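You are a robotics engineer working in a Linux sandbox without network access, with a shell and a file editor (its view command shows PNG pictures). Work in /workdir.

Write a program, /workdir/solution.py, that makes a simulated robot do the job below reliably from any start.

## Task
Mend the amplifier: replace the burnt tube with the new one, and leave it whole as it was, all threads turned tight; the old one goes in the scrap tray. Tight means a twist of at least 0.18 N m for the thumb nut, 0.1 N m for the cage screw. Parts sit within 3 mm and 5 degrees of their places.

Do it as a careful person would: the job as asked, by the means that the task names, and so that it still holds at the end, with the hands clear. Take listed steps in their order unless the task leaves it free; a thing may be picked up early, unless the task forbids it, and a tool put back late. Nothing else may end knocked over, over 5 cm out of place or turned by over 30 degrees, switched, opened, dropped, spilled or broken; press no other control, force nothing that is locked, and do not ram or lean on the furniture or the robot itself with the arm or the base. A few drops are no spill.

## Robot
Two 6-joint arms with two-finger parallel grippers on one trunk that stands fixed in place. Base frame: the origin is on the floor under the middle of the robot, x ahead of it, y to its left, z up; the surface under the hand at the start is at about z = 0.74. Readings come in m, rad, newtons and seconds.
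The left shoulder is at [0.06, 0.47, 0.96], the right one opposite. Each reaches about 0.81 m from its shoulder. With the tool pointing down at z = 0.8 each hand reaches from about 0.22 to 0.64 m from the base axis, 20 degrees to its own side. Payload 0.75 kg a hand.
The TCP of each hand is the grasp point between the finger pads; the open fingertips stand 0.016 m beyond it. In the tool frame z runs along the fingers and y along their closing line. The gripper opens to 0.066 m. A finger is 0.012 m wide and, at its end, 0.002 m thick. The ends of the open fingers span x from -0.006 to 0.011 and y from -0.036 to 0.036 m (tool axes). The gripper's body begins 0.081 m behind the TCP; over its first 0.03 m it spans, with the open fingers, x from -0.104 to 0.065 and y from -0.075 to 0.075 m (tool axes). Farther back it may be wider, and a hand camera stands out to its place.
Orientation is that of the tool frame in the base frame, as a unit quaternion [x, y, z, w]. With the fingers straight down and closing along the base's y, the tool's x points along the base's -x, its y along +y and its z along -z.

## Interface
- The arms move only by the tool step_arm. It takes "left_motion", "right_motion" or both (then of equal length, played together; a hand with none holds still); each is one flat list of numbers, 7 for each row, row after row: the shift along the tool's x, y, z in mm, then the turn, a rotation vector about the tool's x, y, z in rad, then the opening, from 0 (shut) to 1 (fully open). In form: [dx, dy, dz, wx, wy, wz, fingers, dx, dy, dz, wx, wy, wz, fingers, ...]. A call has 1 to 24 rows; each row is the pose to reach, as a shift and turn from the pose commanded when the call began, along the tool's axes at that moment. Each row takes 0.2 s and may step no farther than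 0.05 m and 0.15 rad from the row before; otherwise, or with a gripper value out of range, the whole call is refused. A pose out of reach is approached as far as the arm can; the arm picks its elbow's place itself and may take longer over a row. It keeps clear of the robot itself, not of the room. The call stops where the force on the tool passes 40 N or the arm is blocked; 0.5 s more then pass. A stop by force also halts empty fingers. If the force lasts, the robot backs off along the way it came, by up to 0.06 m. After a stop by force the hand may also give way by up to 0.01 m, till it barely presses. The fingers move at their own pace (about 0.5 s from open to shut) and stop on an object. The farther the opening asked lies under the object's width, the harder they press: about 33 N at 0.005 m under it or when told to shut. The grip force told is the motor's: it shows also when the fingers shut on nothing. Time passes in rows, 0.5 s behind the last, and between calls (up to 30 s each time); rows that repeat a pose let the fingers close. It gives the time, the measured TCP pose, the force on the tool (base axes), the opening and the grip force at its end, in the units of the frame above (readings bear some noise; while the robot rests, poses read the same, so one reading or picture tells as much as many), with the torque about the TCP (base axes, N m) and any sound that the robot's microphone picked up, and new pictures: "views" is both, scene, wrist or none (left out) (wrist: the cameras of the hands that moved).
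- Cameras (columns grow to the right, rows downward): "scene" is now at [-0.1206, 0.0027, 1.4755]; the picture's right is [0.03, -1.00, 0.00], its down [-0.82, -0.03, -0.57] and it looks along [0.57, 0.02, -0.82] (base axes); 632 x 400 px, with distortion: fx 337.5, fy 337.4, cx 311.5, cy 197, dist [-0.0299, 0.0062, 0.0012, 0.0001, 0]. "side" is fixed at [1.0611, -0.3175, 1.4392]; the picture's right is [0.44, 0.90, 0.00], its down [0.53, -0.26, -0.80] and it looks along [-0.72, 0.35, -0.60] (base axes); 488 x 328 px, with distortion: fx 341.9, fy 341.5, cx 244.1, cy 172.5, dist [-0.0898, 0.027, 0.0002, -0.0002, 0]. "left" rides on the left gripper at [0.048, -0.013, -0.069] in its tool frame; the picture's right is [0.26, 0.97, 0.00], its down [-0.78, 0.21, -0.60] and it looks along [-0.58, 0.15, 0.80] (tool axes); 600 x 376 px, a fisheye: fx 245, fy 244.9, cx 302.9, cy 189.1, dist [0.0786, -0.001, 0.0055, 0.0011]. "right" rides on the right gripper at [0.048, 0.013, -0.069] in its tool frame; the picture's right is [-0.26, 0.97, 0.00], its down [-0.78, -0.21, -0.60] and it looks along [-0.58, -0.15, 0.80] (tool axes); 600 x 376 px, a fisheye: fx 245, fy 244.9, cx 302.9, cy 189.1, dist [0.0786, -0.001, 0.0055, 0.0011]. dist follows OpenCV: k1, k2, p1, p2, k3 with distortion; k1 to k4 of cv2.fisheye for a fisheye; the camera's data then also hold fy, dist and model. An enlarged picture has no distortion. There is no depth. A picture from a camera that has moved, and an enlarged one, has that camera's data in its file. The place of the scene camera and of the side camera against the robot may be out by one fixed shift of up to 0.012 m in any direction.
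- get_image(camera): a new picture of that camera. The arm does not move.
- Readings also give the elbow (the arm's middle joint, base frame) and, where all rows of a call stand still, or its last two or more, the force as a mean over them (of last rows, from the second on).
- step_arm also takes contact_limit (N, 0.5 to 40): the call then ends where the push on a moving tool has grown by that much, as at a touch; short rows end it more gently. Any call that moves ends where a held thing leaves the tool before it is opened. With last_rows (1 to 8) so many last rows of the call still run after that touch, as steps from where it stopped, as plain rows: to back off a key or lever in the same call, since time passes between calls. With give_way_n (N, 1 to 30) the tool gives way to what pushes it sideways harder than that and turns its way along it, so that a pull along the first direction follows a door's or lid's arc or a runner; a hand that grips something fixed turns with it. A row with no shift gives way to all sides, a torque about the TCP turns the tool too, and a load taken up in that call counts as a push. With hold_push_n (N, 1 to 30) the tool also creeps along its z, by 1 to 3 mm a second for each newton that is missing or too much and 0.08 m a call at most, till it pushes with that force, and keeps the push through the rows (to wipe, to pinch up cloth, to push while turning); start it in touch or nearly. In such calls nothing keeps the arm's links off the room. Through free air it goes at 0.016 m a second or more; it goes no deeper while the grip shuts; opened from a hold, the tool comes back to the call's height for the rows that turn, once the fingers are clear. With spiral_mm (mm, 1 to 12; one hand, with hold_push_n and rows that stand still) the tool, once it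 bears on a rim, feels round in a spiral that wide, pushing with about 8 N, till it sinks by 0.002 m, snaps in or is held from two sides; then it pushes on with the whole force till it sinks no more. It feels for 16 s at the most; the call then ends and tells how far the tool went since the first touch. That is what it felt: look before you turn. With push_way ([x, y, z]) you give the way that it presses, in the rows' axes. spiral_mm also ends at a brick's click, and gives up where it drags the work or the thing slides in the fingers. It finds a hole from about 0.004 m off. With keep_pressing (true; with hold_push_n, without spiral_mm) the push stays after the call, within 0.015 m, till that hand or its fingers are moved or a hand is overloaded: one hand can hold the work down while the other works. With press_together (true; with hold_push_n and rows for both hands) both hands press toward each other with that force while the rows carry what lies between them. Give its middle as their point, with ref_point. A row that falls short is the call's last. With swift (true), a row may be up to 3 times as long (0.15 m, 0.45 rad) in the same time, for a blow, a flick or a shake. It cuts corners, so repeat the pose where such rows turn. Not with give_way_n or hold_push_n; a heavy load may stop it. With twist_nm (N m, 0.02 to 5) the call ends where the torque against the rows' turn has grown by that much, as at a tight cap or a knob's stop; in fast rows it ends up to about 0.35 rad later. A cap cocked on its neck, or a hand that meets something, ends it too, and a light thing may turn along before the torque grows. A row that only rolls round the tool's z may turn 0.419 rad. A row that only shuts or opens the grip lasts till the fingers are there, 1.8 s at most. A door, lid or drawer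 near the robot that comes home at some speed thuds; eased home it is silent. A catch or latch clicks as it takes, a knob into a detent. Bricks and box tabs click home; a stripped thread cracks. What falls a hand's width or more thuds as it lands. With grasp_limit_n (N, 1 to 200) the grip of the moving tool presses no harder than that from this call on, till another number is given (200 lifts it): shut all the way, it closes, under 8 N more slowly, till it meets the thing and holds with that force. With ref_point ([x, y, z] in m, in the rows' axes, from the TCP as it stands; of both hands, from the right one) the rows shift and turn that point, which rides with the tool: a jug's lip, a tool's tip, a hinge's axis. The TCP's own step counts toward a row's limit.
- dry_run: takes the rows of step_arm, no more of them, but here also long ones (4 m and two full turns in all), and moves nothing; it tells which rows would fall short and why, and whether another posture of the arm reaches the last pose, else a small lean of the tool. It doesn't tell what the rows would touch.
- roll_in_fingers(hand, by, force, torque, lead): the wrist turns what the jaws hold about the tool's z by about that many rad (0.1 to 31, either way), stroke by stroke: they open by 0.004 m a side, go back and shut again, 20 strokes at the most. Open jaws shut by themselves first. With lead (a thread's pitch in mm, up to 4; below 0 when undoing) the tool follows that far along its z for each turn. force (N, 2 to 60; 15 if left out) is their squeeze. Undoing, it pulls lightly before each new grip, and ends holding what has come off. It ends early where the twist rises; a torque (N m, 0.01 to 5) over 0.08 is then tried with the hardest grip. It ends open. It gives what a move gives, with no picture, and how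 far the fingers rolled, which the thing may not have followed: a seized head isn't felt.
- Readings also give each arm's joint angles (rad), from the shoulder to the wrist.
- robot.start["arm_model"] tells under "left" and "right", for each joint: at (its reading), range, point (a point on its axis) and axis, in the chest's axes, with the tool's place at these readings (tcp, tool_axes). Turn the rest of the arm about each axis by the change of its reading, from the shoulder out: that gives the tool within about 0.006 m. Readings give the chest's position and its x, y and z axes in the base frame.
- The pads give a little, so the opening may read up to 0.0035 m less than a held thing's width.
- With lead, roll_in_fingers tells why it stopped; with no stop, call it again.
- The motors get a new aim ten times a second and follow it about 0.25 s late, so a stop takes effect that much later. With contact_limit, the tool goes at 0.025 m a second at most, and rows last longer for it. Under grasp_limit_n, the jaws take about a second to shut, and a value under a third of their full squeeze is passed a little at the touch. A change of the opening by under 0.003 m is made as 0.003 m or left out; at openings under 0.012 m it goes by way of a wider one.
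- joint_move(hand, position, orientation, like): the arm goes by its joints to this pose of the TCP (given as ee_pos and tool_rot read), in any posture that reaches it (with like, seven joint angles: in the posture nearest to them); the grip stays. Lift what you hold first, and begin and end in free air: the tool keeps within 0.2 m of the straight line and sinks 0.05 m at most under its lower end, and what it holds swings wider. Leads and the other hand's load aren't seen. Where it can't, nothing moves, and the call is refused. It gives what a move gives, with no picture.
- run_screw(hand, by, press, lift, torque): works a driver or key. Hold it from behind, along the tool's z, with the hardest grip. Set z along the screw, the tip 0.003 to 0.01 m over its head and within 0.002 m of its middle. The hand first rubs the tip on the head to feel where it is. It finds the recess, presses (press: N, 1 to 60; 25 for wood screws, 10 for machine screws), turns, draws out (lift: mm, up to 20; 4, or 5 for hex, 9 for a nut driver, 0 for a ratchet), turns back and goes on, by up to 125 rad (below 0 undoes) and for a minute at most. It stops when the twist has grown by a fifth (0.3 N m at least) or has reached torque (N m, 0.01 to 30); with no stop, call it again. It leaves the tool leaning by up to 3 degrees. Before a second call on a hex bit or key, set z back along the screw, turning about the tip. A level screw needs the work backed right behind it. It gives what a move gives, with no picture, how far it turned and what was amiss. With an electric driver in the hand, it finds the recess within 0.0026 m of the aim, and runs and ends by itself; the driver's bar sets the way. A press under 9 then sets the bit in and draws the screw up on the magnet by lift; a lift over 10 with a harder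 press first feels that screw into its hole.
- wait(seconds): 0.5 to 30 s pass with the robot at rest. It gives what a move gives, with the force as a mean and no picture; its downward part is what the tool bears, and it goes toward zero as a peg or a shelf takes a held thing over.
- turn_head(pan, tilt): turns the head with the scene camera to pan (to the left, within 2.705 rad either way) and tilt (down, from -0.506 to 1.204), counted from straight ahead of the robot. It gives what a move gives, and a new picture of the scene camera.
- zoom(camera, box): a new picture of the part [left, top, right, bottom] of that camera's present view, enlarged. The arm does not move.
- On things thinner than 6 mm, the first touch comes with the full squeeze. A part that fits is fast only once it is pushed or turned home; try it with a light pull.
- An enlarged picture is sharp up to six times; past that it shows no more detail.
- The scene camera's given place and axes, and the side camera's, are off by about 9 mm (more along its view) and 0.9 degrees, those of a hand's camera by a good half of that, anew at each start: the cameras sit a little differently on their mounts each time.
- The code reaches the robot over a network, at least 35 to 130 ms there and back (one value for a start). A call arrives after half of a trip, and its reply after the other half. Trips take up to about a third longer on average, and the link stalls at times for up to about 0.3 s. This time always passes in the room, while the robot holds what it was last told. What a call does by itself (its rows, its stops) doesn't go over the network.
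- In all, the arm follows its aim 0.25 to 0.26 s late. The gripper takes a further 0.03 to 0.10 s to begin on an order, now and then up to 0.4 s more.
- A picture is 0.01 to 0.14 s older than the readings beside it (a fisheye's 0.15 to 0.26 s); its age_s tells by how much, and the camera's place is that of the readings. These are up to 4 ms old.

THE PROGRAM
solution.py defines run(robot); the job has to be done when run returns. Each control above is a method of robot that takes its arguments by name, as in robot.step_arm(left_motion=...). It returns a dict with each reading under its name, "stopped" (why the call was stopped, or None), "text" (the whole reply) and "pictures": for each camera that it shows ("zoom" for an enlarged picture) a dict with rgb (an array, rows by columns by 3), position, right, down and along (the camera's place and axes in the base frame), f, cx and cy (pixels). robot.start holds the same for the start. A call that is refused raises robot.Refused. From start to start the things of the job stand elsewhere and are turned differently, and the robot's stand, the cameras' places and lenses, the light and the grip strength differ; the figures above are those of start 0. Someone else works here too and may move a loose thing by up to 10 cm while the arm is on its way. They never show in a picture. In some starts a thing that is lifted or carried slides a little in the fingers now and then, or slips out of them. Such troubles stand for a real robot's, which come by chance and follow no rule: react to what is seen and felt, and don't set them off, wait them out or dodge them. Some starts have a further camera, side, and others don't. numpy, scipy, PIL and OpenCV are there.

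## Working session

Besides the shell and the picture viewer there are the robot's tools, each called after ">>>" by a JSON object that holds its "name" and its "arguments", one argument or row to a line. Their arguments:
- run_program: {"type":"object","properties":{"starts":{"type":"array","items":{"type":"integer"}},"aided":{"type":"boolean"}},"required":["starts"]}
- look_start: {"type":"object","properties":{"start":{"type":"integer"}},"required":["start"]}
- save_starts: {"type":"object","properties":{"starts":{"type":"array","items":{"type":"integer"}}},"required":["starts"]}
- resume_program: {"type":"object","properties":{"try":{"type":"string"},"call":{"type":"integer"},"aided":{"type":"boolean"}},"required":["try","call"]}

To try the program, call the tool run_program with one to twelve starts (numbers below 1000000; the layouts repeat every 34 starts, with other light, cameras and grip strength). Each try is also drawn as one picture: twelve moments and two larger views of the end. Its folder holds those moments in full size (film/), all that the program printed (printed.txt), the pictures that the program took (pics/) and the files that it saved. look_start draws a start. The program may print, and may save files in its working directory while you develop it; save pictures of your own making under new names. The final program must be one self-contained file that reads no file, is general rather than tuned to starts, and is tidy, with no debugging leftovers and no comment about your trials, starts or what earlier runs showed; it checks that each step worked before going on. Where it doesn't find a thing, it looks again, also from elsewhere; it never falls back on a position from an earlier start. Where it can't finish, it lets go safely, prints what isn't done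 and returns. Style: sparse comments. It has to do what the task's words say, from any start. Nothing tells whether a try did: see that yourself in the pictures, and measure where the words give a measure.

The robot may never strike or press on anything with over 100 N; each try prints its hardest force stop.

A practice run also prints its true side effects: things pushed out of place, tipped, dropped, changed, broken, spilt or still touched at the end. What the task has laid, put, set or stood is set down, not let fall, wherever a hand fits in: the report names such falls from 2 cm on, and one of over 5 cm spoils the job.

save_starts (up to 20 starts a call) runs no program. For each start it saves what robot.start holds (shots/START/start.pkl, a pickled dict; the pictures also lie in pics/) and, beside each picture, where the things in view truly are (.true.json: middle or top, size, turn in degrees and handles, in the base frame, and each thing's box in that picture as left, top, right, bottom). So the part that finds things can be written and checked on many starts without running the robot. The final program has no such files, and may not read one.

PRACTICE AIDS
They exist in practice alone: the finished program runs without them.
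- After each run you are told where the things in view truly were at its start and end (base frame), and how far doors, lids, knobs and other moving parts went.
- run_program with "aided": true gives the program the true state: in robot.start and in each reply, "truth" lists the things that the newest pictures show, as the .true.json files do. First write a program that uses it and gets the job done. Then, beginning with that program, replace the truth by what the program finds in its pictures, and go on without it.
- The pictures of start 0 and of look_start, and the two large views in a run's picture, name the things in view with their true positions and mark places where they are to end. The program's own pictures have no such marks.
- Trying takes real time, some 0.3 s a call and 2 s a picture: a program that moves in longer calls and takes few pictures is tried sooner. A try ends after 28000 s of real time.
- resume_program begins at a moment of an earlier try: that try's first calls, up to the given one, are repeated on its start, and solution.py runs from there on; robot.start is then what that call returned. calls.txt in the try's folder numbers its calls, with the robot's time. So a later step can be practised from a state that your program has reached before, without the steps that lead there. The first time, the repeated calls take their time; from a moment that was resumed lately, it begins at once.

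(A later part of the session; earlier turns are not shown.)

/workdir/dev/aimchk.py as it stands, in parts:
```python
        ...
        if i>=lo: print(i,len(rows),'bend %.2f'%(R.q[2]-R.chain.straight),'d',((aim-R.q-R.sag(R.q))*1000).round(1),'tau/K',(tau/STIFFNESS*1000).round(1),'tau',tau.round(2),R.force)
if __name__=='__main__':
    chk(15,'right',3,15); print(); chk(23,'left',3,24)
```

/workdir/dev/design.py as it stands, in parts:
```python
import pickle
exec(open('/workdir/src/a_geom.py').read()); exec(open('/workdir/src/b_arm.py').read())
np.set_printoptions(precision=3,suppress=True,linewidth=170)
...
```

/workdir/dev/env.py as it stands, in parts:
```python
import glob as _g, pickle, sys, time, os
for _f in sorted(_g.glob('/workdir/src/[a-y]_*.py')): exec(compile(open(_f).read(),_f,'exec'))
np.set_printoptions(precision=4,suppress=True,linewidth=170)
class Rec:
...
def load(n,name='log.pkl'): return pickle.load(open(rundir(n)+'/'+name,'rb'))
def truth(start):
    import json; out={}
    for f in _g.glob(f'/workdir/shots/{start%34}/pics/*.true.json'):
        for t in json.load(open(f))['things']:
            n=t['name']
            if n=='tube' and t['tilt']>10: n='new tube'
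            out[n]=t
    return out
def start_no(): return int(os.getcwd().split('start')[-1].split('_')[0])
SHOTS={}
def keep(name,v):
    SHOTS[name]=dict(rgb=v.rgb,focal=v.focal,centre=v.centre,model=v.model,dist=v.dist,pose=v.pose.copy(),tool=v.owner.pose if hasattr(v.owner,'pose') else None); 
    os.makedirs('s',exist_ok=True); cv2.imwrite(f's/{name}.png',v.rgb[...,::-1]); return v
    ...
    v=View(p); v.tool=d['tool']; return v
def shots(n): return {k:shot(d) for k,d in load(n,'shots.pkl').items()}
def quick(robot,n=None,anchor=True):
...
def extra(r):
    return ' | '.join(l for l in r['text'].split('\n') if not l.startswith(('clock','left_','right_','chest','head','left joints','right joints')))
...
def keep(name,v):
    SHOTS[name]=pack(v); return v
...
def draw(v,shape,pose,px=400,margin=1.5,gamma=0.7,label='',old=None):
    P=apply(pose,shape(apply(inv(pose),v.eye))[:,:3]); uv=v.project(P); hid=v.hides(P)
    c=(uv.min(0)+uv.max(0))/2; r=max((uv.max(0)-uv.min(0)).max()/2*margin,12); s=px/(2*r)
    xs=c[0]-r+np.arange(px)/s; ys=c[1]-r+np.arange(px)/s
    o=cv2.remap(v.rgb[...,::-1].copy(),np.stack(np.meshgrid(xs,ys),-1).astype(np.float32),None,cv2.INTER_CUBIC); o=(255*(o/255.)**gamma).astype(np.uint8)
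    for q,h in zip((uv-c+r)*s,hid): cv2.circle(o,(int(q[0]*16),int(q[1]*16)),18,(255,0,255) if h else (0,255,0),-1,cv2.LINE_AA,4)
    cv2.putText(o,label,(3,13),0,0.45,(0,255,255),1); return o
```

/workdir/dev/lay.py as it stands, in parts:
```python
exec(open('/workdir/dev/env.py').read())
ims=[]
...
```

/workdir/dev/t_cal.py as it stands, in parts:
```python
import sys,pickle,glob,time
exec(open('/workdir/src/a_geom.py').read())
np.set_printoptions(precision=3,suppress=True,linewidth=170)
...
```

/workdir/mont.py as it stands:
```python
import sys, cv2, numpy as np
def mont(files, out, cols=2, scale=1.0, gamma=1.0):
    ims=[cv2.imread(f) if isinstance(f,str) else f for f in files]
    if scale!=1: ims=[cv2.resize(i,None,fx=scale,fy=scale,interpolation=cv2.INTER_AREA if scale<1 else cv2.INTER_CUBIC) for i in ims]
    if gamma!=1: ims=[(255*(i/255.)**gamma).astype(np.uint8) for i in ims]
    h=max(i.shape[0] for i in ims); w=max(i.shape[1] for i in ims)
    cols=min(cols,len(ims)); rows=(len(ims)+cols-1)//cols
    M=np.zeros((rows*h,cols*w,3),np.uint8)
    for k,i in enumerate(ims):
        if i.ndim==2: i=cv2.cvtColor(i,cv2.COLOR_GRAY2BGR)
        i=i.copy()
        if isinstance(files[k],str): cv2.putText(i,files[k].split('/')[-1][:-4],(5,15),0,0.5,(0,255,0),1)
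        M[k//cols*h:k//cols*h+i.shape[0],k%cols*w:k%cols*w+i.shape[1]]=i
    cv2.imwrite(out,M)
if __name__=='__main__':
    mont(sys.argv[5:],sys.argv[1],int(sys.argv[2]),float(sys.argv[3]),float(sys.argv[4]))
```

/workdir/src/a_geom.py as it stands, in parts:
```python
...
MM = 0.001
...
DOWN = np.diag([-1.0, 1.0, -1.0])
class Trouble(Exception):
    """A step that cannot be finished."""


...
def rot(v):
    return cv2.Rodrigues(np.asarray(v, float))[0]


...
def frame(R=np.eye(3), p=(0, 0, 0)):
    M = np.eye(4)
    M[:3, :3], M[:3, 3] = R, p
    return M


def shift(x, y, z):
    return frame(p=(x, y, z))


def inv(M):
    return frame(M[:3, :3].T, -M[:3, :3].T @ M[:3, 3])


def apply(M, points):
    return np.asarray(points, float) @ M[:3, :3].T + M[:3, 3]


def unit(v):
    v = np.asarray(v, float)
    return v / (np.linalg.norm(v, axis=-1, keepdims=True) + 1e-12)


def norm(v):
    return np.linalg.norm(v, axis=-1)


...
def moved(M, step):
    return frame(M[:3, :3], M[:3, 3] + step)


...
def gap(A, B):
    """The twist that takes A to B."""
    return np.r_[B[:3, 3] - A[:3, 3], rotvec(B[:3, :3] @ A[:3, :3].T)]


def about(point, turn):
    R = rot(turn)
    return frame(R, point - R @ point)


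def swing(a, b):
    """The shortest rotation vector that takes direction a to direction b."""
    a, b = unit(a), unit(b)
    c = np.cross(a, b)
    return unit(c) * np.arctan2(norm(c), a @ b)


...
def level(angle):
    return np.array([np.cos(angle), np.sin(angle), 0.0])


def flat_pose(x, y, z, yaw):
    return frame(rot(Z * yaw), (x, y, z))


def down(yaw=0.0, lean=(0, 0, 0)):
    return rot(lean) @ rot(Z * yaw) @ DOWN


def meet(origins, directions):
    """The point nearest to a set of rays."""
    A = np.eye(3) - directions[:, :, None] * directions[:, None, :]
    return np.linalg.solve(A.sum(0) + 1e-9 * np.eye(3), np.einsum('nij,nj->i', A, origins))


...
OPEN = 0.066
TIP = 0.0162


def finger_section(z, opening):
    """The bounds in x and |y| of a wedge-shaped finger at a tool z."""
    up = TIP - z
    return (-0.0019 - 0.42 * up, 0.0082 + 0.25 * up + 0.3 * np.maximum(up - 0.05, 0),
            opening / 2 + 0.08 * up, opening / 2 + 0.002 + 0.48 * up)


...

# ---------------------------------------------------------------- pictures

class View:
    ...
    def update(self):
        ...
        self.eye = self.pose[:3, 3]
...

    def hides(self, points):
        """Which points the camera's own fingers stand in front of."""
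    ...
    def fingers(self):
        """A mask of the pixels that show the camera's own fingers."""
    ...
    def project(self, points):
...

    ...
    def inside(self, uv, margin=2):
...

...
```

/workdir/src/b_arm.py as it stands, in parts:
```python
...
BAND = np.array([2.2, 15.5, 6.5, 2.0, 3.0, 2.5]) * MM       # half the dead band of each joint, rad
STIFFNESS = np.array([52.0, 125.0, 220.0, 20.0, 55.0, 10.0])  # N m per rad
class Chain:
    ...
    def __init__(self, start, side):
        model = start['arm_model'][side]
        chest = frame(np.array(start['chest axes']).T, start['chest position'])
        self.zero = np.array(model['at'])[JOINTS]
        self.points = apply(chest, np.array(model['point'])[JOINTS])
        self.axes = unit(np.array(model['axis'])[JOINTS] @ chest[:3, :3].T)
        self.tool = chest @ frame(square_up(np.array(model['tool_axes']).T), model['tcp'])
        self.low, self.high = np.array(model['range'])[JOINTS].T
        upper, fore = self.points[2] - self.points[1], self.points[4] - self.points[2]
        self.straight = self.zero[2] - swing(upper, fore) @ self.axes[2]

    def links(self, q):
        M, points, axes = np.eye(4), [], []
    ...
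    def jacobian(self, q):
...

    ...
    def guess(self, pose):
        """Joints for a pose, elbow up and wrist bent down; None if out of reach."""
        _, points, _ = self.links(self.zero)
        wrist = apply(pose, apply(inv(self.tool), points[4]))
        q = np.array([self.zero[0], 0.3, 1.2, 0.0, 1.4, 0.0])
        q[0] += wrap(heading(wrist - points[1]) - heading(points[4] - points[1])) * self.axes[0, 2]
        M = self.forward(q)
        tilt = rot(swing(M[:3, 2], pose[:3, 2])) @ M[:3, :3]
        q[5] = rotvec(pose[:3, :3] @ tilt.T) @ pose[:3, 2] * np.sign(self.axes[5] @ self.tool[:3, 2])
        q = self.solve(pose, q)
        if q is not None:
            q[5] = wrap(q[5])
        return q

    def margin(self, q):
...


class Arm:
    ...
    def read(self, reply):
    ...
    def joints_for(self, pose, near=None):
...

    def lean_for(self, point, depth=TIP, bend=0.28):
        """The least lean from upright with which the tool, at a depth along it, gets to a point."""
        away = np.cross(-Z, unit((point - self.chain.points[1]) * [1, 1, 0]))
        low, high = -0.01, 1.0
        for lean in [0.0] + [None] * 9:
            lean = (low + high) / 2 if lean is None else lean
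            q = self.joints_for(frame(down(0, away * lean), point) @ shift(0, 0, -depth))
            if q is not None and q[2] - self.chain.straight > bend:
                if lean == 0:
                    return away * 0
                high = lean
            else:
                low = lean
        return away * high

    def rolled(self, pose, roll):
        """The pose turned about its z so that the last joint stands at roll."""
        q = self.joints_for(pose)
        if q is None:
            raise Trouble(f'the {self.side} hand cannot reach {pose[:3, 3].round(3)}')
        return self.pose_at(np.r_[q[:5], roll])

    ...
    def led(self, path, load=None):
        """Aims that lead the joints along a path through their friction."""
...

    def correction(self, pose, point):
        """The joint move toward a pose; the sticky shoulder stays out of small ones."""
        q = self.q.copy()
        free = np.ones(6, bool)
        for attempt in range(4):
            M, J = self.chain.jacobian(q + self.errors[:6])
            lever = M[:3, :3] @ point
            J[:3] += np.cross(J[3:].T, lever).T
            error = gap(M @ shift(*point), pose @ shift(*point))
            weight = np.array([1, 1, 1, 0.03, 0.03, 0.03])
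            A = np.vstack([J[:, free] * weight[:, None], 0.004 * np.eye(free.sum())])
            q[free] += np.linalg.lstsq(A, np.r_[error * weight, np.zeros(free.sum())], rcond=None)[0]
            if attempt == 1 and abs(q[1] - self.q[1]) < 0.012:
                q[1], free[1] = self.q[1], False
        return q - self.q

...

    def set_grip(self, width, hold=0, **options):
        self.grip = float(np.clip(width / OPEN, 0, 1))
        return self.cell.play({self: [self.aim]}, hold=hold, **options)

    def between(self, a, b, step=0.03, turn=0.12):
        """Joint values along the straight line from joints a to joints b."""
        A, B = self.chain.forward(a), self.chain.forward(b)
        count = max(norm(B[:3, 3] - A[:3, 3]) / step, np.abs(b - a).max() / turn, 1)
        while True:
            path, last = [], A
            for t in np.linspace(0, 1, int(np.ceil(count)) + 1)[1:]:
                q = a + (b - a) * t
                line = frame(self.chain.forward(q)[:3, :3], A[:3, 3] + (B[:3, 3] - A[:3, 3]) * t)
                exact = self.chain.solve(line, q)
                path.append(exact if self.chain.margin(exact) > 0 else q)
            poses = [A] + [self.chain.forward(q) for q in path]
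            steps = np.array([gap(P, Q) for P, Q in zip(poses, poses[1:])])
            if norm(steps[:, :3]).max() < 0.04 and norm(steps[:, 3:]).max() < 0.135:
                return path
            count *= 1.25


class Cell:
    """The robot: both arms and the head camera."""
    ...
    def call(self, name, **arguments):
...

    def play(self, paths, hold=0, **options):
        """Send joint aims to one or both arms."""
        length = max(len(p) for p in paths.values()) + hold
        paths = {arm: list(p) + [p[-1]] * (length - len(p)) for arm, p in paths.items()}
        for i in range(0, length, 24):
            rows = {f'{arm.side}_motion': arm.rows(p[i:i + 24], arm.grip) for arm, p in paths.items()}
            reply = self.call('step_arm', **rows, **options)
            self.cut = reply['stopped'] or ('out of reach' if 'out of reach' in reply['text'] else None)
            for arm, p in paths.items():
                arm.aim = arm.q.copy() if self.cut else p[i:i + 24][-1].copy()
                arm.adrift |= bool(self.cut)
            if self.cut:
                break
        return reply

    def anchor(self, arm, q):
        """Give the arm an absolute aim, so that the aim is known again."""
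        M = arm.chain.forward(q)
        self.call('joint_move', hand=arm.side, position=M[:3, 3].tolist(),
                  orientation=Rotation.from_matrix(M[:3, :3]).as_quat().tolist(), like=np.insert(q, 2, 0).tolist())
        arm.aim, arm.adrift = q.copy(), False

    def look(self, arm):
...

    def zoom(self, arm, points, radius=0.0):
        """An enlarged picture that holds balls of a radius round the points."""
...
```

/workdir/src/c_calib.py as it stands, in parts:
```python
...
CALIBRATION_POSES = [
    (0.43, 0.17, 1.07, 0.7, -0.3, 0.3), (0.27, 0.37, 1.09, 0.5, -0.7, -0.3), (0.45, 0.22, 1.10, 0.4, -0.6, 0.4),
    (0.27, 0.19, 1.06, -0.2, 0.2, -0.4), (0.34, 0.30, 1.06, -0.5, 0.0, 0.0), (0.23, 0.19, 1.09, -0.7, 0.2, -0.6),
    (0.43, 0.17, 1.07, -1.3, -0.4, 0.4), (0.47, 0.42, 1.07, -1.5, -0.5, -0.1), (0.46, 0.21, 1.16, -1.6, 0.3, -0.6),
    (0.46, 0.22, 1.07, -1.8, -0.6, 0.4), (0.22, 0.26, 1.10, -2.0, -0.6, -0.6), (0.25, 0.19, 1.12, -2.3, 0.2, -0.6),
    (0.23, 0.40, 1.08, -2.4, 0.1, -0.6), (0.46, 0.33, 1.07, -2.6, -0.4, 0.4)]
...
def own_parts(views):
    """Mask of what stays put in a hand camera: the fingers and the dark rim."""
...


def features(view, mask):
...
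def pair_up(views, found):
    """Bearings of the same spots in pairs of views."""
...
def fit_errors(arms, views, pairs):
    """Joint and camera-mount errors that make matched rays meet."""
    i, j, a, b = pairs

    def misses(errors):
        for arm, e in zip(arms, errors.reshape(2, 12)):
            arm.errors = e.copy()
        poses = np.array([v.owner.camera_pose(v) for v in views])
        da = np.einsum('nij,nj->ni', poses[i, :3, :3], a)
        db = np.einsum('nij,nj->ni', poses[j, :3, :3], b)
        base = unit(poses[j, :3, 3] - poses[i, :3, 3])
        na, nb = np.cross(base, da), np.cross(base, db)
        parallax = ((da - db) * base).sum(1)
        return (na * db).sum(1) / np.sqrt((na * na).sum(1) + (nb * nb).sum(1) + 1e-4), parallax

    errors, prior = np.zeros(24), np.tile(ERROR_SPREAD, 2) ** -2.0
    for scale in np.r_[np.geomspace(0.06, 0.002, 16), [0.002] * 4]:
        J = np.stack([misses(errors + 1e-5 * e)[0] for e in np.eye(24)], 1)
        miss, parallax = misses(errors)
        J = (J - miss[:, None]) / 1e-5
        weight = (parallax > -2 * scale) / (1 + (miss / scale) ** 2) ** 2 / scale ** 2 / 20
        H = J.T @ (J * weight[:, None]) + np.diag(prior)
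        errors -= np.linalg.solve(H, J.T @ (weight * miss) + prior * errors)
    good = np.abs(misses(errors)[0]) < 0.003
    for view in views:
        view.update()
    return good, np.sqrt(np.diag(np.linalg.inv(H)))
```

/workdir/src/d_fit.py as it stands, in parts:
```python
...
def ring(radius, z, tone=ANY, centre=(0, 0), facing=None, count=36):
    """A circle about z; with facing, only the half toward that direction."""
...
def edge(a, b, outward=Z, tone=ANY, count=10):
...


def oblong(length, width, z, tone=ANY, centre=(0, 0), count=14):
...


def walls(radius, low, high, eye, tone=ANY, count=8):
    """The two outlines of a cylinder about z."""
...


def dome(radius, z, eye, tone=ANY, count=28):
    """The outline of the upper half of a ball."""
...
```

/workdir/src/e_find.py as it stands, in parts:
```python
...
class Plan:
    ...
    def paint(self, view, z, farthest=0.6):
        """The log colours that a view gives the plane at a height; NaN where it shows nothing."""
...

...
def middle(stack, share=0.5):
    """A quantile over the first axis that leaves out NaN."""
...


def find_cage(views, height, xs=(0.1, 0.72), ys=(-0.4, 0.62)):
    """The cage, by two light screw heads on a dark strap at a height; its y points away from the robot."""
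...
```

View /workdir/v/a.png

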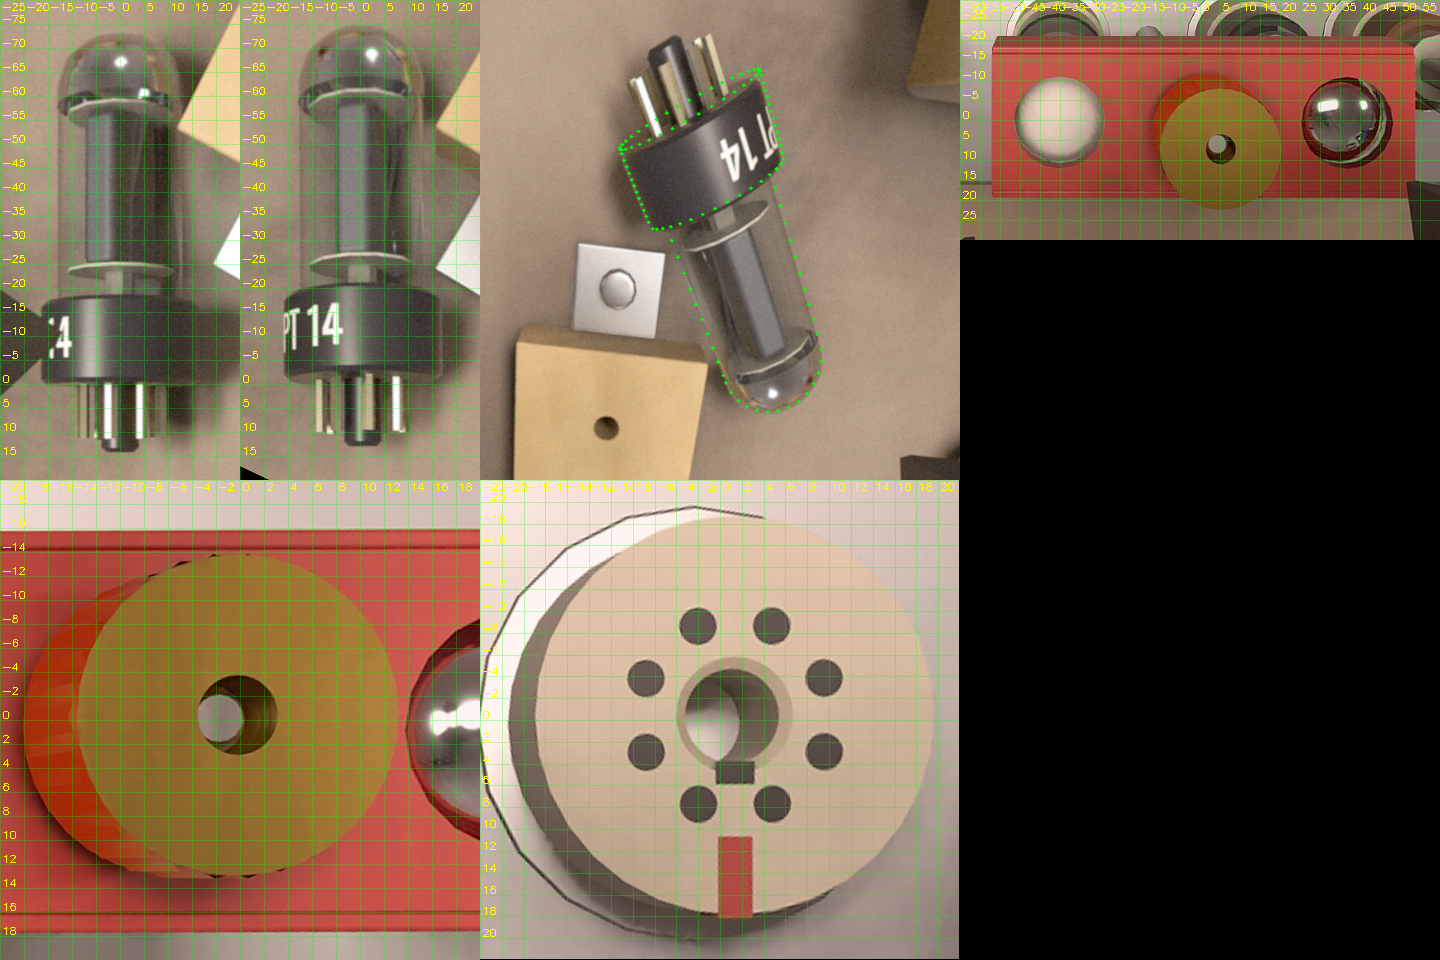

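```bash
cd /workdir; python - <<'E'
p='src/a_geom.py'; s=open(p).read()
s=s.replace('''    """A step that cannot be finished."""
''','''    """A step that did not work."""


class Lost(Trouble):
    """A held thing is no longer in the fingers."""
''')
s=s.replace('''# ---------------------------------------------------------------- pictures
''','''def hand_points(opening):
    """Points on the fingers, the camera and the gripper's body, in tool axes."""
    points = []
    for z in np.r_[np.arange(TIP, -0.03, -0.005), np.arange(-0.036, -0.081, -0.011)]:
        back, front, inner, outer = finger_section(z, opening)
        points += [(x, s * y, z) for x in np.linspace(back, front, 5) for y in (inner, (inner + outer) / 2, outer) for s in (1, -1)]
    points += [(x, y, z) for x in np.linspace(-0.104, 0.065, 14) for y in np.linspace(-0.075, 0.075, 13) for z in (-0.081, -0.111)]
    points += [(0.048 + 0.8 * d, y, -0.069 + 0.6 * d) for d in (-0.02, 0, 0.02) for y in np.linspace(-0.033, 0.033, 7)]
    return np.array(points)


def box(pose, size, middle):
    """A box whose size and middle are given in mm in the axes of a pose."""
    return pose @ shift(*np.multiply(middle, MM)), np.multiply(size, MM / 2)


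def clearance(points, boxes):
    nearest = 1.0
    for pose, half in boxes:
        out = np.abs(apply(inv(pose), points)) - half
        nearest = min(nearest, (norm(out.clip(0)) + out.max(1).clip(None, 0)).min())
    return nearest


# ---------------------------------------------------------------- pictures
''')
s=s.replace('''TIP = 0.0162
''','''TIP = 0.0162
TIPS = Z * TIP
''')
open(p,'w').write(s)

p='src/b_arm.py'; s=open(p).read()
s=s.replace('''        self.straight = self.zero[2] - swing(upper, fore) @ self.axes[2]
''','''        self.straight = self.zero[2] - swing(upper, fore) @ self.axes[2]
        self.spin = np.sign(self.axes[5] @ self.tool[:3, 2])
''')
s=s.replace("* np.sign(self.axes[5] @ self.tool[:3, 2])\n        q = self.solve","* self.spin\n        q = self.solve")
a=s.index('    def lean_for('); b=s.index('    def rolled(')
s=s[:a]+'''    def reaches(self, pose, margin=0.1):
        return self.chain.margin(self.joints_for(pose)) > margin

    def leaned(self, pose, margin=0.16):
        """The pose, leaning about its fingertips as little as brings it into reach."""
        tips = apply(pose, TIPS)
        away = np.cross(-Z, unit((tips - self.chain.points[1]) * [1, 1, 0]))

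        def works(lean):
            q = self.joints_for(about(tips, away * lean) @ pose)
            return q is not None and q[2] - self.chain.straight > 0.12 + margin

        low, high = 0.0, 0.0 if works(0) else 1.0
        while high - low > 0.003:
            low, high = (low, (low + high) / 2) if works((low + high) / 2) else ((low + high) / 2, high)
        return about(tips, away * high) @ pose

    def raised(self, pose, height):
        return self.leaned(moved(pose, Z * height), 0.1)

    def over(self, tips, roll):
        """An upright hand with its fingertips at a point and its last joint at roll."""
        return self.rolled(self.leaned(frame(DOWN, tips + TIPS)), roll)

'''+s[b:]
a=s.index('    def correction('); b=s.index('    def set_grip(')
s=s[:a]+'''    def correction(self, pose, point, sinking):
        """The joint move toward a pose; the sticky shoulder stays out of small ones."""
        q = self.q.copy()
        free = np.ones(6, bool)
        for attempt in range(4):
            M, J = self.chain.jacobian(q + self.errors[:6])
            J[:3] += np.cross(J[3:].T, M[:3, :3] @ point).T
            error = gap(M @ shift(*point), pose @ shift(*point))
            weight = np.array([1, 1, 1, 0.03, 0.03, 0.03])
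            A = np.vstack([J[:, free] * weight[:, None], 0.004 * np.eye(free.sum())])
            q[free] += np.linalg.lstsq(A, np.r_[error * weight, np.zeros(free.sum())], rcond=None)[0]
            drop = (self.q[1] - q[1]) * np.sign(J[2, 1])
            if attempt == 1 and -0.012 < drop < (0.0 if sinking else 0.012):
                q[1], free[1] = self.q[1], False
        return q - self.q

    def toward(self, pose, point=TIPS, sinking=False):
        """The aims for one closed-loop step that takes a point of the tool to its place in a pose."""
        move, sag = self.correction(pose, point, sinking), self.sag(self.q)
        lead = self.aim - self.q - sag
        way = np.sign(move) * (np.abs(move) > [0.0002, 0.001, 0.0003, 0.0004, 0.0004, 0.002])
        slack = np.array([9, 0.8 if sinking else 0.4, 0.7, 9, 9, 9]) * BAND
        lead = np.where(way == 0, np.clip(lead, -slack, slack), way * np.maximum(way * lead, (0.8 if sinking else 0.6) * BAND))
        return self.between(self.aim, self.q + sag + lead + move * (way != 0), 0.012, 0.06)

    def steer(self, pose, point=TIPS, sinking=False):
        self.cell.drive({self: self.toward(pose, point, sinking)})

    def settle(self, pose, within=0.4 * MM, point=TIPS, tries=8):
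        for _ in range(tries):
            error = gap(self.pose @ shift(*point), pose @ shift(*point))
            if norm(error[:3]) < within and norm(error[3:]) < 0.02:
                return
            self.steer(pose, point)

    def height(self, point=TIPS):
        return apply(self.pose, point)[2]

    def sink(self, pose, point=TIPS, step=2.5 * MM, patience=6 * MM):
        """Feel straight down to a pose; gives how far above it the hand was stopped."""
        goal, lost = apply(pose, point)[2], 0.0
        for _ in range(40):
            left = self.height(point) - goal
            if left < 0.6 * MM or lost > patience:
                break
            asked = min(step, left)
            self.steer(moved(pose, Z * (left - asked)), point, sinking=True)
            gain = left + goal - self.height(point)
            lost = lost + asked - gain if gain < 0.4 * asked else 0.0
        return self.height(point) - goal

    def bear(self, force, point=TIPS):
        """The aim at which the hand stays where it is and pushes down with a force (up, below zero)."""
        way = -np.sign(self.chain.jacobian(self.q)[1][2]) * [0, 1, 1, 0, 0, 0]
        return self.q + self.sag(self.q, -Z * force, point) + way * BAND * np.clip(force / 2, -1, 1)

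    def push(self, force, point=TIPS, hold=0):
        self.cell.drive({self: self.between(self.aim, self.bear(force, point), 0.008, 0.04)}, hold=hold)

    def route(self, *poses, step=0.03, turn=0.12):
        path, last = [], self.q
        for pose in poses:
            q = self.joints_for(pose)
            if self.chain.margin(q) < 0:
                raise Trouble(f'the {self.side} hand cannot reach {pose[:3, 3].round(3)}')
            path += self.between(last, q, step, turn)
            last = q
        path = self.led(path)
        return self.between(self.aim, path[0], 0.035, 0.13) + path[1:]

    def go(self, *poses, step=0.03, hold=0):
        self.cell.drive({self: self.route(*poses, step=step)}, hold=hold)

    def travel(self, pose, over, step=0.03, hold=0):
        """Up, across with the fingertips no lower than over, and down."""
        stops = [self.raised(M, over - apply(M, TIPS)[2]) for M in (self.pose, pose) if apply(M, TIPS)[2] < over - 0.003]
        if self.adrift:
            if self.height() < over - 0.003:
                self.go(stops.pop(0), step=step)
            self.cell.anchor(self, self.q + self.sag(self.q))
        self.go(*stops, pose, step=step, hold=hold)

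'''+s[b:]
s=s.replace('''    def between(self, a, b''','''    def holds(self, width):
        """Whether the fingers are shut on something of about that width."""
        return self.squeeze > 5 and width - 4 * MM < self.width < width + 2 * MM

    def between(self, a, b''')
s=s.replace('''    def anchor(self''','''    def drive(self, paths, hold=0):
        """Play aims that have to be followed to their end."""
        self.play(paths, hold)
        if self.cut:
            raise (Lost if 'left the tool' in self.cut else Trouble)(self.cut.split(';')[0])

    def anchor(self''')
open(p,'w').write(s)

p='src/e_find.py'; s=open(p).read()
s+='''

def table_map(plan, views, z, amp):
    """Brightness, redness and yellowness of a level plane, each against the bare table round the amplifier."""
    u, v, _ = np.moveaxis(apply(inv(amp), plan.points(z)), -1, 0)
    out = np.maximum(np.abs(u) - 0.14, np.abs(v - 0.036) - 0.095)
    band = (out > 0.02) & (out < 0.25) & (v < 0.13) & (plan.xy[..., 0] > 0.2)
    mix = np.array([[1 / 3, 1, 0], [1 / 3, -1, 1], [1 / 3, 0, -1]], np.float32)
    maps = np.stack([plan.paint(view, z) @ mix for view in views])
    tint = np.nanmedian(maps[:, band, 1:], (0, 1))
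    bare = [band & (norm(m[..., 1:] - tint) < 0.06) for m in maps]
    maps = [m - (np.median(m[b], 0) if b.sum() > 200 else np.nan) for m, b in zip(maps, bare)]
    return np.moveaxis(middle(np.stack(maps)), -1, 0)


def best_oblong(plan, inner, length, width, z, outer=None):
    """Where an oblong (mm) covers most of one map while a band round it covers most of another."""
    reach = int((np.hypot(length, width) / 2 + 14) * MM / plan.pitch)
    grid = np.stack(np.mgrid[-reach:reach + 1, -reach:reach + 1], -1) * plan.pitch / MM
    best, pose = -1.0, None
    for yaw in np.arange(0, np.pi, np.pi / 36):
        out = np.max(np.abs(grid @ rot(Z * yaw)[:2, :2]) - [length / 2, width / 2], -1)
        parts = [(inner, out <= 0)] + ([] if outer is None else [(outer, (out > 4) & (out < 14))])
        score = np.prod([cv2.filter2D(image.astype(np.float32), -1, part / part.sum(), borderType=cv2.BORDER_CONSTANT)
                         for image, part in parts], 0)
        if score.max() > best:
            best, pose = score.max(), flat_pose(*plan.xy[np.unravel_index(score.argmax(), score.shape)], z, yaw)
    return pose, best


def sight(shape, pose, views, reach, top, grain=0.2):
    """Where a round part is: it is fitted in each view alone, and the rays through its top are crossed."""
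    for within in (reach, 1.5):
        fits = [fit(shape, pose, [view], (within, within, 0), grain=grain) for view in views]
        merit = min(merit for _, merit in fits)
        eyes = np.array([view.eye for view in views])
        rays = unit(np.array([apply(M, Z * top * MM) for M, _ in fits]) - eyes)
        point = meet(eyes, rays)
        pose = moved(pose, point - apply(pose, Z * top * MM))
    return pose, merit * (norm(np.cross(point - eyes, rays)).max() < 2 * MM)
'''
open(p,'w').write(s)
E
cat > src/d_parts.py <<'E'


# ---------------------------------------------------------------- the parts

TABLE = 0.74
STRAP = 0.92
SCREW_SPAN = 0.108

# Places in the amplifier's axes: the origin is on the cage's strap, x runs to the right and y to the back.
POSTS = [shift(side * SCREW_SPAN, 0, 0) for side in (-1, 1)]
STUD = shift(-0.024, 0, -0.035)
SOCKETS = [shift(x, 0, -0.108) for x in (-0.06, 0.012)]
CAGE_HEIGHT, BAR_HEIGHT = 0.124, 0.012


def screw_shape(eye):
    """A screw's head, with its underside at z = 0."""
    return np.vstack([ring(4.1, 4.0), ring(5.5, 2.6, LIGHT, facing=eye)])


def cage_shape(eye):
    """The top of the cage, with the strap at z = 0."""
    return np.vstack([edge((side * 45, s * 12, 0), (side * 124, s * 12, 0), count=18) for s in (1, -1) for side in (1, -1)]
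                     + [oblong(252, 100, -2, count=30), oblong(77, 13, 29, count=12)]
                     + [ring(4.6, 3.5, LIGHT, (side * 108, 0), count=16) for side in (1, -1)])


def nut_shape(eye):
    """The thumb nut, with its underside at z = 0."""
    return np.vstack([ring(13.3, 16, count=48), ring(3.3, 16, count=20)])


def bar_shape(eye):
    """The retainer bar, with its top at z = 0."""
    return np.vstack([oblong(106, 36, 0, RED, count=22), ring(11, 0, -RED, (36, 0)), ring(11, 0, -RED, (-36, 0))])


def socket_shape(eye):
    holes = [ring(1.65, 0, DARK, 8.7 * level((k + 0.5) * np.pi / 4)[:2], count=8) for k in range(8)]
    return np.vstack([ring(18, 0), *holes])


def tube_shape(eye):
    """A tube along z, with the underside of its base at z = 0."""
    return np.vstack([walls(16.5, 1, 17, eye, DARK, 12), walls(13, 22, 59, eye), dome(13, 61, eye),
                      ring(16.5, 0, facing=None if eye[2] < 0 else eye), ring(16.5, 18, facing=eye)])


def amp_boxes(amp):
    return [box(amp, (280, 190, 56), (0, 36, -152)), box(amp, (250, 72, 80), (0, 90, -84)),
            box(amp, (10, 10, 104), (-24, 0, -72)), box(amp, (34, 34, 84), (66, 0, -82)),
            *[box(amp @ post, (14, 14, 122), (0, 0, -63)) for post in POSTS]]


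def cage_boxes(cage):
    return [box(cage, (252, 102, 128), (0, 0, -60)), box(cage, (78, 14, 30), (0, 0, 15))]
E
cat > src/f_thread.py <<'E'


# ---------------------------------------------------------------- threads

LEAD = 6 * MM
STROKE = 2.9


class Thread:
    """A screw or nut that one hand turns with its fingers; the seat is the middle of its underside when tight."""

    def __init__(self, arm, seat, width, height):
        self.arm, self.seat, self.width, self.height = arm, seat.copy(), width, height
        self.opening = width + 0.008
        self.upright = arm.leaned(frame(DOWN, seat + Z * 0.004 + TIPS))[:3, :3]
        self.slope = norm(self.upright[:2, 2])
        self.dip = self.slope * np.hypot(width / 2 + 0.002, 0.005)

    def pose(self, roll, tips, rise, forward=0.6 * MM):
        """The hand about the part, which has risen so far, with its fingertips at a height over the seat."""
        pivot = min(rise + 2 * MM, tips + 8 * MM)
        axis = frame(self.upright, self.seat + Z * pivot) @ shift(0, 0, pivot - tips - TIP)
        return self.arm.rolled(axis, roll) @ shift(-forward, 0, 0)

    def feel_seat(self):
        arm = self.arm
        arm.set_grip(self.opening)
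        arm.go(self.pose(arm.q[5], 7 * MM, 5 * MM), step=0.012)
        arm.settle(self.pose(arm.q[5], 7 * MM, 5 * MM), 0.7 * MM)
        if arm.sink(self.pose(arm.q[5], -5 * MM, -5 * MM)) < 1 * MM:
            raise Trouble('nothing is under the fingers')
        corners = [(x, s * (arm.width / 2 + 0.002), TIP) for x in finger_section(TIP, 0)[:2] for s in (1, -1)]
        self.seat[2] = apply(arm.pose, corners)[:, 2].min()

    def take(self, roll, rise, forward=0.6 * MM):
        """Let go, turn the open hand to a roll and grip again."""
        arm = self.arm
        low = 0.8 * MM + 0.55 * rise + 0.6 * self.dip
        clear = max(low, 3 * MM + 1.4 * self.dip)
        if arm.grip == 0:
            arm.push(0)
            arm.set_grip(self.opening)
        if abs(roll - arm.q[5]) > 0.3:
            for _ in range(4):
                if arm.height() - self.seat[2] < clear - 1.2 * MM:
                    arm.steer(self.pose(arm.q[5], clear, rise, forward))
            arm.roll(roll)
        for _ in range(12):
            target = self.pose(roll, low, rise, forward)
            aside = norm((apply(arm.pose, TIPS) - apply(target, TIPS))[:2])
            above = arm.height() - self.seat[2] - low
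            if aside < 0.8 * MM and -0.6 * MM - 0.3 * rise < above < 0.8 * MM + 0.3 * rise:
                break
            arm.steer(moved(target, Z * (clear - low) * (aside > 1.5 * MM)))
        arm.set_grip(0)
        if not arm.holds(self.width):
            raise Trouble(f'the fingers shut to {arm.width / MM:.0f} mm on a part of {self.width / MM:.0f} mm')

    def turn(self, roll, **options):
        self.arm.push(1)
        self.arm.roll(roll, **options)

    def let_go(self, height=0.03):
        self.arm.push(0)
        self.arm.set_grip(self.opening)
        self.arm.go(self.arm.raised(self.arm.pose, height), step=0.012)

    def undo(self, strokes, rise=0.0):
        way = self.arm.chain.spin
        for _ in range(strokes):
            self.take(way * STROKE, rise)
            self.turn(-way * STROKE)
            rise = min(LEAD, rise + STROKE / np.pi * MM)

    def twist(self, angle):
        """Grip anew, turn a little and tell the torque, by how far the last joint is left behind."""
        arm, way = self.arm, self.arm.chain.spin
        self.take(float(np.clip(arm.q[5], -1.9, 1.9)), 0.0, 2 * MM)
        arm.push(0)
        arm.roll(arm.aim[5] + way * angle, step=0.15, hold=1)
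        return way * (arm.aim[5] - arm.q[5]) * STIFFNESS[5] - BAND[5] * STIFFNESS[5]

    def do_up(self, torque, rise=LEAD):
        """Turn the part down till it is tight."""
        way = self.arm.chain.spin
        for _ in range(16):
            self.take(-way * STROKE, rise)
            self.turn(way * STROKE, twist_nm=0.75 * torque)
            rise = max(0.0, rise - (way * self.arm.q[5] + STROKE) / (2 * np.pi) * MM)
            if self.arm.cell.cut and rise < 2 * MM and any(self.twist(0.45) > torque for _ in range(3)):
                return
        raise Trouble('the thread does not come tight')
E
cat > src/g_job.py <<'E'


# ---------------------------------------------------------------- the job

# Left-hand poses (x, y, yaw) for a look over the table; the right hand mirrors them.
SURVEY_POSES = [(0.44, 0.42, -2.2), (0.44, 0.24, -1.2), (0.30, 0.10, -2.4), (0.26, 0.12, -0.9), (0.27, 0.26, -0.3), (0.27, 0.42, 0.5)]
HIGH = 0.98
GROUND = box(shift(0, 0, TABLE), (4000, 4000, 200), (0, 0, -100))
HANDLE, NUT, SCREW, BAR, GLASS, BASE = 0.014, 0.027, 0.011, 0.037, 0.026, 0.033


class Job:
    def __init__(self, robot):
        self.cell = Cell(robot)
        self.left, self.right = self.cell.arms
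        self.views, self.amp, self.threads, self.parked = {}, {}, {}, {}

    # ------------------------------------------------------------ getting to know the place

    def calibrate(self):
        cell, views = self.cell, []
        for arm in cell.arms:
            cell.anchor(arm, arm.q + arm.sag(arm.q))
        for k in range(len(CALIBRATION_POSES)):
            paths = {}
            for arm, index in zip(cell.arms, (k, k - 7)):
                x, y, z, yaw, *lean = CALIBRATION_POSES[index]
                paths[arm] = arm.route(frame(down(arm.sign * yaw, (arm.sign * lean[0], lean[1], 0)), (x, arm.sign * y, z)))
            cell.play(paths, hold=3)
            for arm in cell.arms:
                if arm.adrift:
                    cell.anchor(arm, arm.q + arm.sag(arm.q))
                views.append(cell.look(arm))
        self.views = {arm: [view for view in views if view.owner is arm] for arm in cell.arms}
        masks = {arm: own_parts(own) for arm, own in self.views.items()}
        if fit_errors(cell.arms, views, pair_up(views, [features(view, masks[view.owner]) for view in views])) < 1500:
            raise Trouble('the pictures have too little in common')

    def rest(self, arm):
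        arm.travel(frame(down(-0.5 * arm.sign), (0.3, 0.38 * arm.sign, 1.06)), HIGH + 0.03)

    def survey(self, arm):
        """New pictures of a hand's side of the table."""
        self.rest(self.right if arm is self.left else self.left)
        arm.set_grip(OPEN)
        self.views[arm] = []
        for x, y, yaw in SURVEY_POSES:
            upright = down(arm.sign * yaw)
            arm.travel(arm.leaned(frame(rot(upright[:, 1] * 0.3) @ upright, (x, arm.sign * y, 1.05))), HIGH + 0.03, hold=2)
            self.views[arm].append(self.cell.look(arm))

    def nearest_views(self, arm, point, count=6):
        shown = [v for v in self.views[arm] if v.inside(v.project(point), 30) and not v.hides(point[None])[0]]
        return sorted(shown, key=lambda v: norm(v.eye - point))[:count]

    def find_amp(self):
        amp, merit = find_cage(self.views[self.left] + self.views[self.right], STRAP)
        if merit < 0.04:
            for arm in self.cell.arms:
                self.survey(arm)
            raise Trouble('the amplifier is not in sight')
        for arm in self.cell.arms:
            views = self.nearest_views(arm, amp[:3, 3])
            self.amp[arm] = fit(cage_shape, amp, views, (6, 6, 5), (0, 0, 2), 0.7)[0] if len(views) > 1 else amp

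    def look_round(self, arm, shape, guess, top, radius, reach=6, rolls=(-2.1, 0.0, 2.1)):
        """Find a round part from above, from sides that cancel the camera's own error."""
        point, views = apply(guess, Z * top * MM), []
        for roll in sorted(rolls, key=lambda r: -r * np.sign(arm.q[5])):
            hover = arm.over(point + Z * 0.022, roll)
            if views:
                arm.roll(roll, hold=1)
            elif norm((hover - arm.pose)[:2, 3]) < 0.02:
                arm.go(arm.rolled(hover, arm.q[5]))
                arm.roll(roll, hold=1)
            else:
                arm.travel(hover, HIGH, hold=2)
            views.append(self.cell.zoom(arm, point, radius + reach * MM))
        pose, merit = sight(shape, guess, views, reach, top)
        return pose if merit > 0.2 else None

    # ------------------------------------------------------------ screws

    def thread_of(self, post):
        """Bring the better placed hand over a screw."""
        lean = lambda arm: norm(arm.leaned(frame(DOWN, (self.amp[arm] @ POSTS[post])[:3, 3] + TIPS))[:2, 2]) + 1e-3 * (arm.sign > 0) * (2 * post - 1)
        arm = min(self.cell.arms, key=lean)
        self.rest(self.right if arm is self.left else self.left)
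        arm.set_grip(0.04)
        head = self.look_round(arm, screw_shape, self.amp[arm] @ POSTS[post], 4, 0.008)
        if head is None:
            raise Trouble('a cage screw is not in sight')
        thread = Thread(arm, head[:3, 3], SCREW, 0.004)
        thread.feel_seat()
        return thread

    def rise_of(self, thread, shape, top):
        """How far a part stands over its seat."""
        thread.arm.set_grip(thread.opening + 0.02)
        pose = self.look_round(thread.arm, shape, shift(*thread.seat) @ shift(0, 0, LEAD / 2), top, thread.width * 0.7, 4)
        if pose is None:
            raise Trouble('a threaded part is not in sight')
        return pose[2, 3] - thread.seat[2]

    def undo_screw(self, post):
        thread = self.threads[post] = self.thread_of(post)
        thread.undo(8)
        thread.let_go()
        print(self.rise_of(thread, screw_shape, 4))

    def undo_left_screw(self):
        self.undo_screw(0)

    def undo_right_screw(self):
        self.undo_screw(1)

    def do_left_screw(self):
        self.do_screw(0)

    def do_right_screw(self):
        self.do_screw(1)

    def do_screw(self, post):
        thread = self.threads[post]
        arm = thread.arm
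        self.rest(self.right if arm is self.left else self.left)
        print(self.rise_of(thread, screw_shape, 4))
        arm.set_grip(thread.opening)
        arm.go(thread.pose(arm.q[5], 13 * MM, LEAD), step=0.012)
        arm.settle(thread.pose(arm.q[5], 13 * MM, LEAD), 0.7 * MM)
        thread.do_up(0.125)
        thread.let_go()
        print(self.rise_of(thread, screw_shape, 4))
E
python - <<'E'
p='/workdir/src/c_calib.py'; s=open(p).read()
s=s.replace('''    """Joint and camera-mount errors that make matched rays meet."""''','''    """Set the joint and camera-mount errors that make matched rays meet; tells how many do."""''')
s=s.replace("    return good, np.sqrt(np.diag(np.linalg.inv(H)))","    return good.sum()")
open(p,'w').write(s)
p='/workdir/dev/env.py'; s=open(p).read()
s=s.replace('''for _f in sorted(_g.glob('/workdir/src/[a-y]_*.py')): exec(compile(open(_f).read(),_f,'exec'))
''','''import types
sol=types.ModuleType('sol'); sys.modules['sol']=sol
for _f in sorted(_g.glob('/workdir/src/[a-y]_*.py')): exec(compile(open(_f).read(),_f,'exec'),sol.__dict__)
globals().update({k:v for k,v in sol.__dict__.items() if not k.startswith('__')})
''')
open(p,'w').write(s)
E
cat > dev/drv.py <<'E'
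# development driver: logs, overlays, checkpoints
exec(open('/workdir/dev/env.py').read())
import traceback, inspect, io
class Bot:
    def __init__(s,robot): s.robot=robot; s.start=robot.start; s.Refused=robot.Refused; s.n=0; s.clock=robot.start['clock']; s.last=robot.start; s.job=None; s.truth={}
    def __getattr__(s,name):
        def f(**kw):
            r=getattr(s.robot,name)(**kw); s.n+=1; s.clock=r.get('clock',s.clock); s.last=r
            for t in r.get('truth') or []: s.truth.setdefault(t['name'],[]); s.truth[t['name']]=[x for x in s.truth[t['name']] if x[0]==s.n]+[(s.n,t)]
            who=[f.function for f in inspect.stack(0)[2:8] if '/src/' in f.filename and f.function not in ('play','drive','call')][:3]
            if name=='step_arm':
                for a in s.job.cell.arms:
                    if a.side+'_motion' in kw:
                        a.read(r); LOG.write(f"{s.n} {s.clock:.1f} {a.side[0]} {'<'.join(who)} n={len(kw[a.side+'_motion'])//7} tip={(apply(a.pose,TIPS)*1000).round(1)} tilt={np.degrees(a.pose[:2,2]).round(1)} q6={a.q[5]:.3f} bend={a.q[2]-a.chain.straight:.2f} w={a.width*1000:.1f} sq={a.squeeze:.0f} F={a.force} {extra(r)}\n")
            else: LOG.write(f"{s.n} {s.clock:.1f} {name} {'<'.join(who)} {extra(r)[:200] if name not in ('zoom','get_image') else ''}\n")
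            LOG.flush()
            return r
        return f
def note(*a):
    LOG.write('# '+' '.join(str(x) for x in a)+'\n')
_fit=sol.fit; FITS=[]
def fit_logged(shape,pose,views,shifts,turns=(0,0,0),grain=0.2,**k):
    M,q=_fit(shape,pose,views,shifts,turns,grain,**k); g=gap(pose,M); name=getattr(shape,'__name__','shape'); i=len(FITS)
    note(f'fit{i} {name} v={len(views)} at {(M[:3,3]*1000).round(1)} moved {(g[:3]*1000).round(1)} {np.degrees(g[3:]).round(1)} merit {q:.2f}')
    for j,v in enumerate(views[:3]):
        try: cv2.imwrite(f'f/{i:03d}_{j}.jpg',draw(v,shape,M,300,label=f'{i} {name[:-6]} {q:.2f}'))
        except Exception as e: note('draw',e)
    for v in views:
        if not hasattr(v,'vid'): v.vid=len(SHOTS); keep(v.vid,v)
    FITS.append(dict(name=name,guess=pose,pose=M,merit=q,views=[v.vid for v in views],shifts=shifts,turns=turns,grain=grain))
    return M,q
sol.fit=fit_logged; sol.note=note
def save(job,bot,name):
    class P(pickle.Pickler):
        def persistent_id(s,o): return 'bot' if o is bot else None
    for vs in job.views.values():
        for v in vs: v.cache={}
    with open(f'ck_{bot.clock:.1f}_{name}.pkl','wb') as f: P(f).dump(job)
def restore(bot):
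    n=start_no(); fs=[f for f in sorted(_g.glob(f'/workdir/runs/*_start{n}/ck_*.pkl')) if abs(float(os.path.basename(f).split('_')[1])-bot.clock)<0.26]
    class U(pickle.Unpickler):
        def persistent_load(s,i): return bot
    job=U(open(fs[-1],'rb')).load(); print('restored',fs[-1])
    for vs in job.views.values():
        for v in vs: v.__dict__.pop('vid',None)
    return job
def stages(robot,names,after=None):
    global LOG,BOT
    LOG=open('log.txt','w'); os.makedirs('f',exist_ok=True); bot=BOT=Bot(robot); t0=time.time()
    job=bot.job=restore(bot) if bot.clock>0 else sol.Job(bot)
    try:
        for name in names:
            label=name if isinstance(name,str) else name.__name__
            note('=====',label); getattr(job,name)() if isinstance(name,str) else name(job)
            job.cell.call('wait',seconds=0.5); save(job,bot,label); print(f'{label} ok t={bot.clock:.0f} n={bot.n} real={time.time()-t0:.0f}')
    except Exception as e:
        tb=traceback.extract_tb(e.__traceback__); print('FAILED',repr(e),f't={bot.clock:.0f} n={bot.n}',[f'{f.name}:{f.lineno}' for f in tb[1:]])
    finally:
        pickle.dump(SHOTS,open('shots.pkl','wb')); pickle.dump(FITS,open('fits.pkl','wb'))
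E
cat > solution.py <<'E'
exec(open('/workdir/dev/drv.py').read())
def run(robot):
    stages(robot,['calibrate','find_amp','undo_left_screw','undo_right_screw','do_right_screw','do_left_screw'])
E
python -c "exec(open('/workdir/dev/drv.py').read())"
```

```text
(no output)
```

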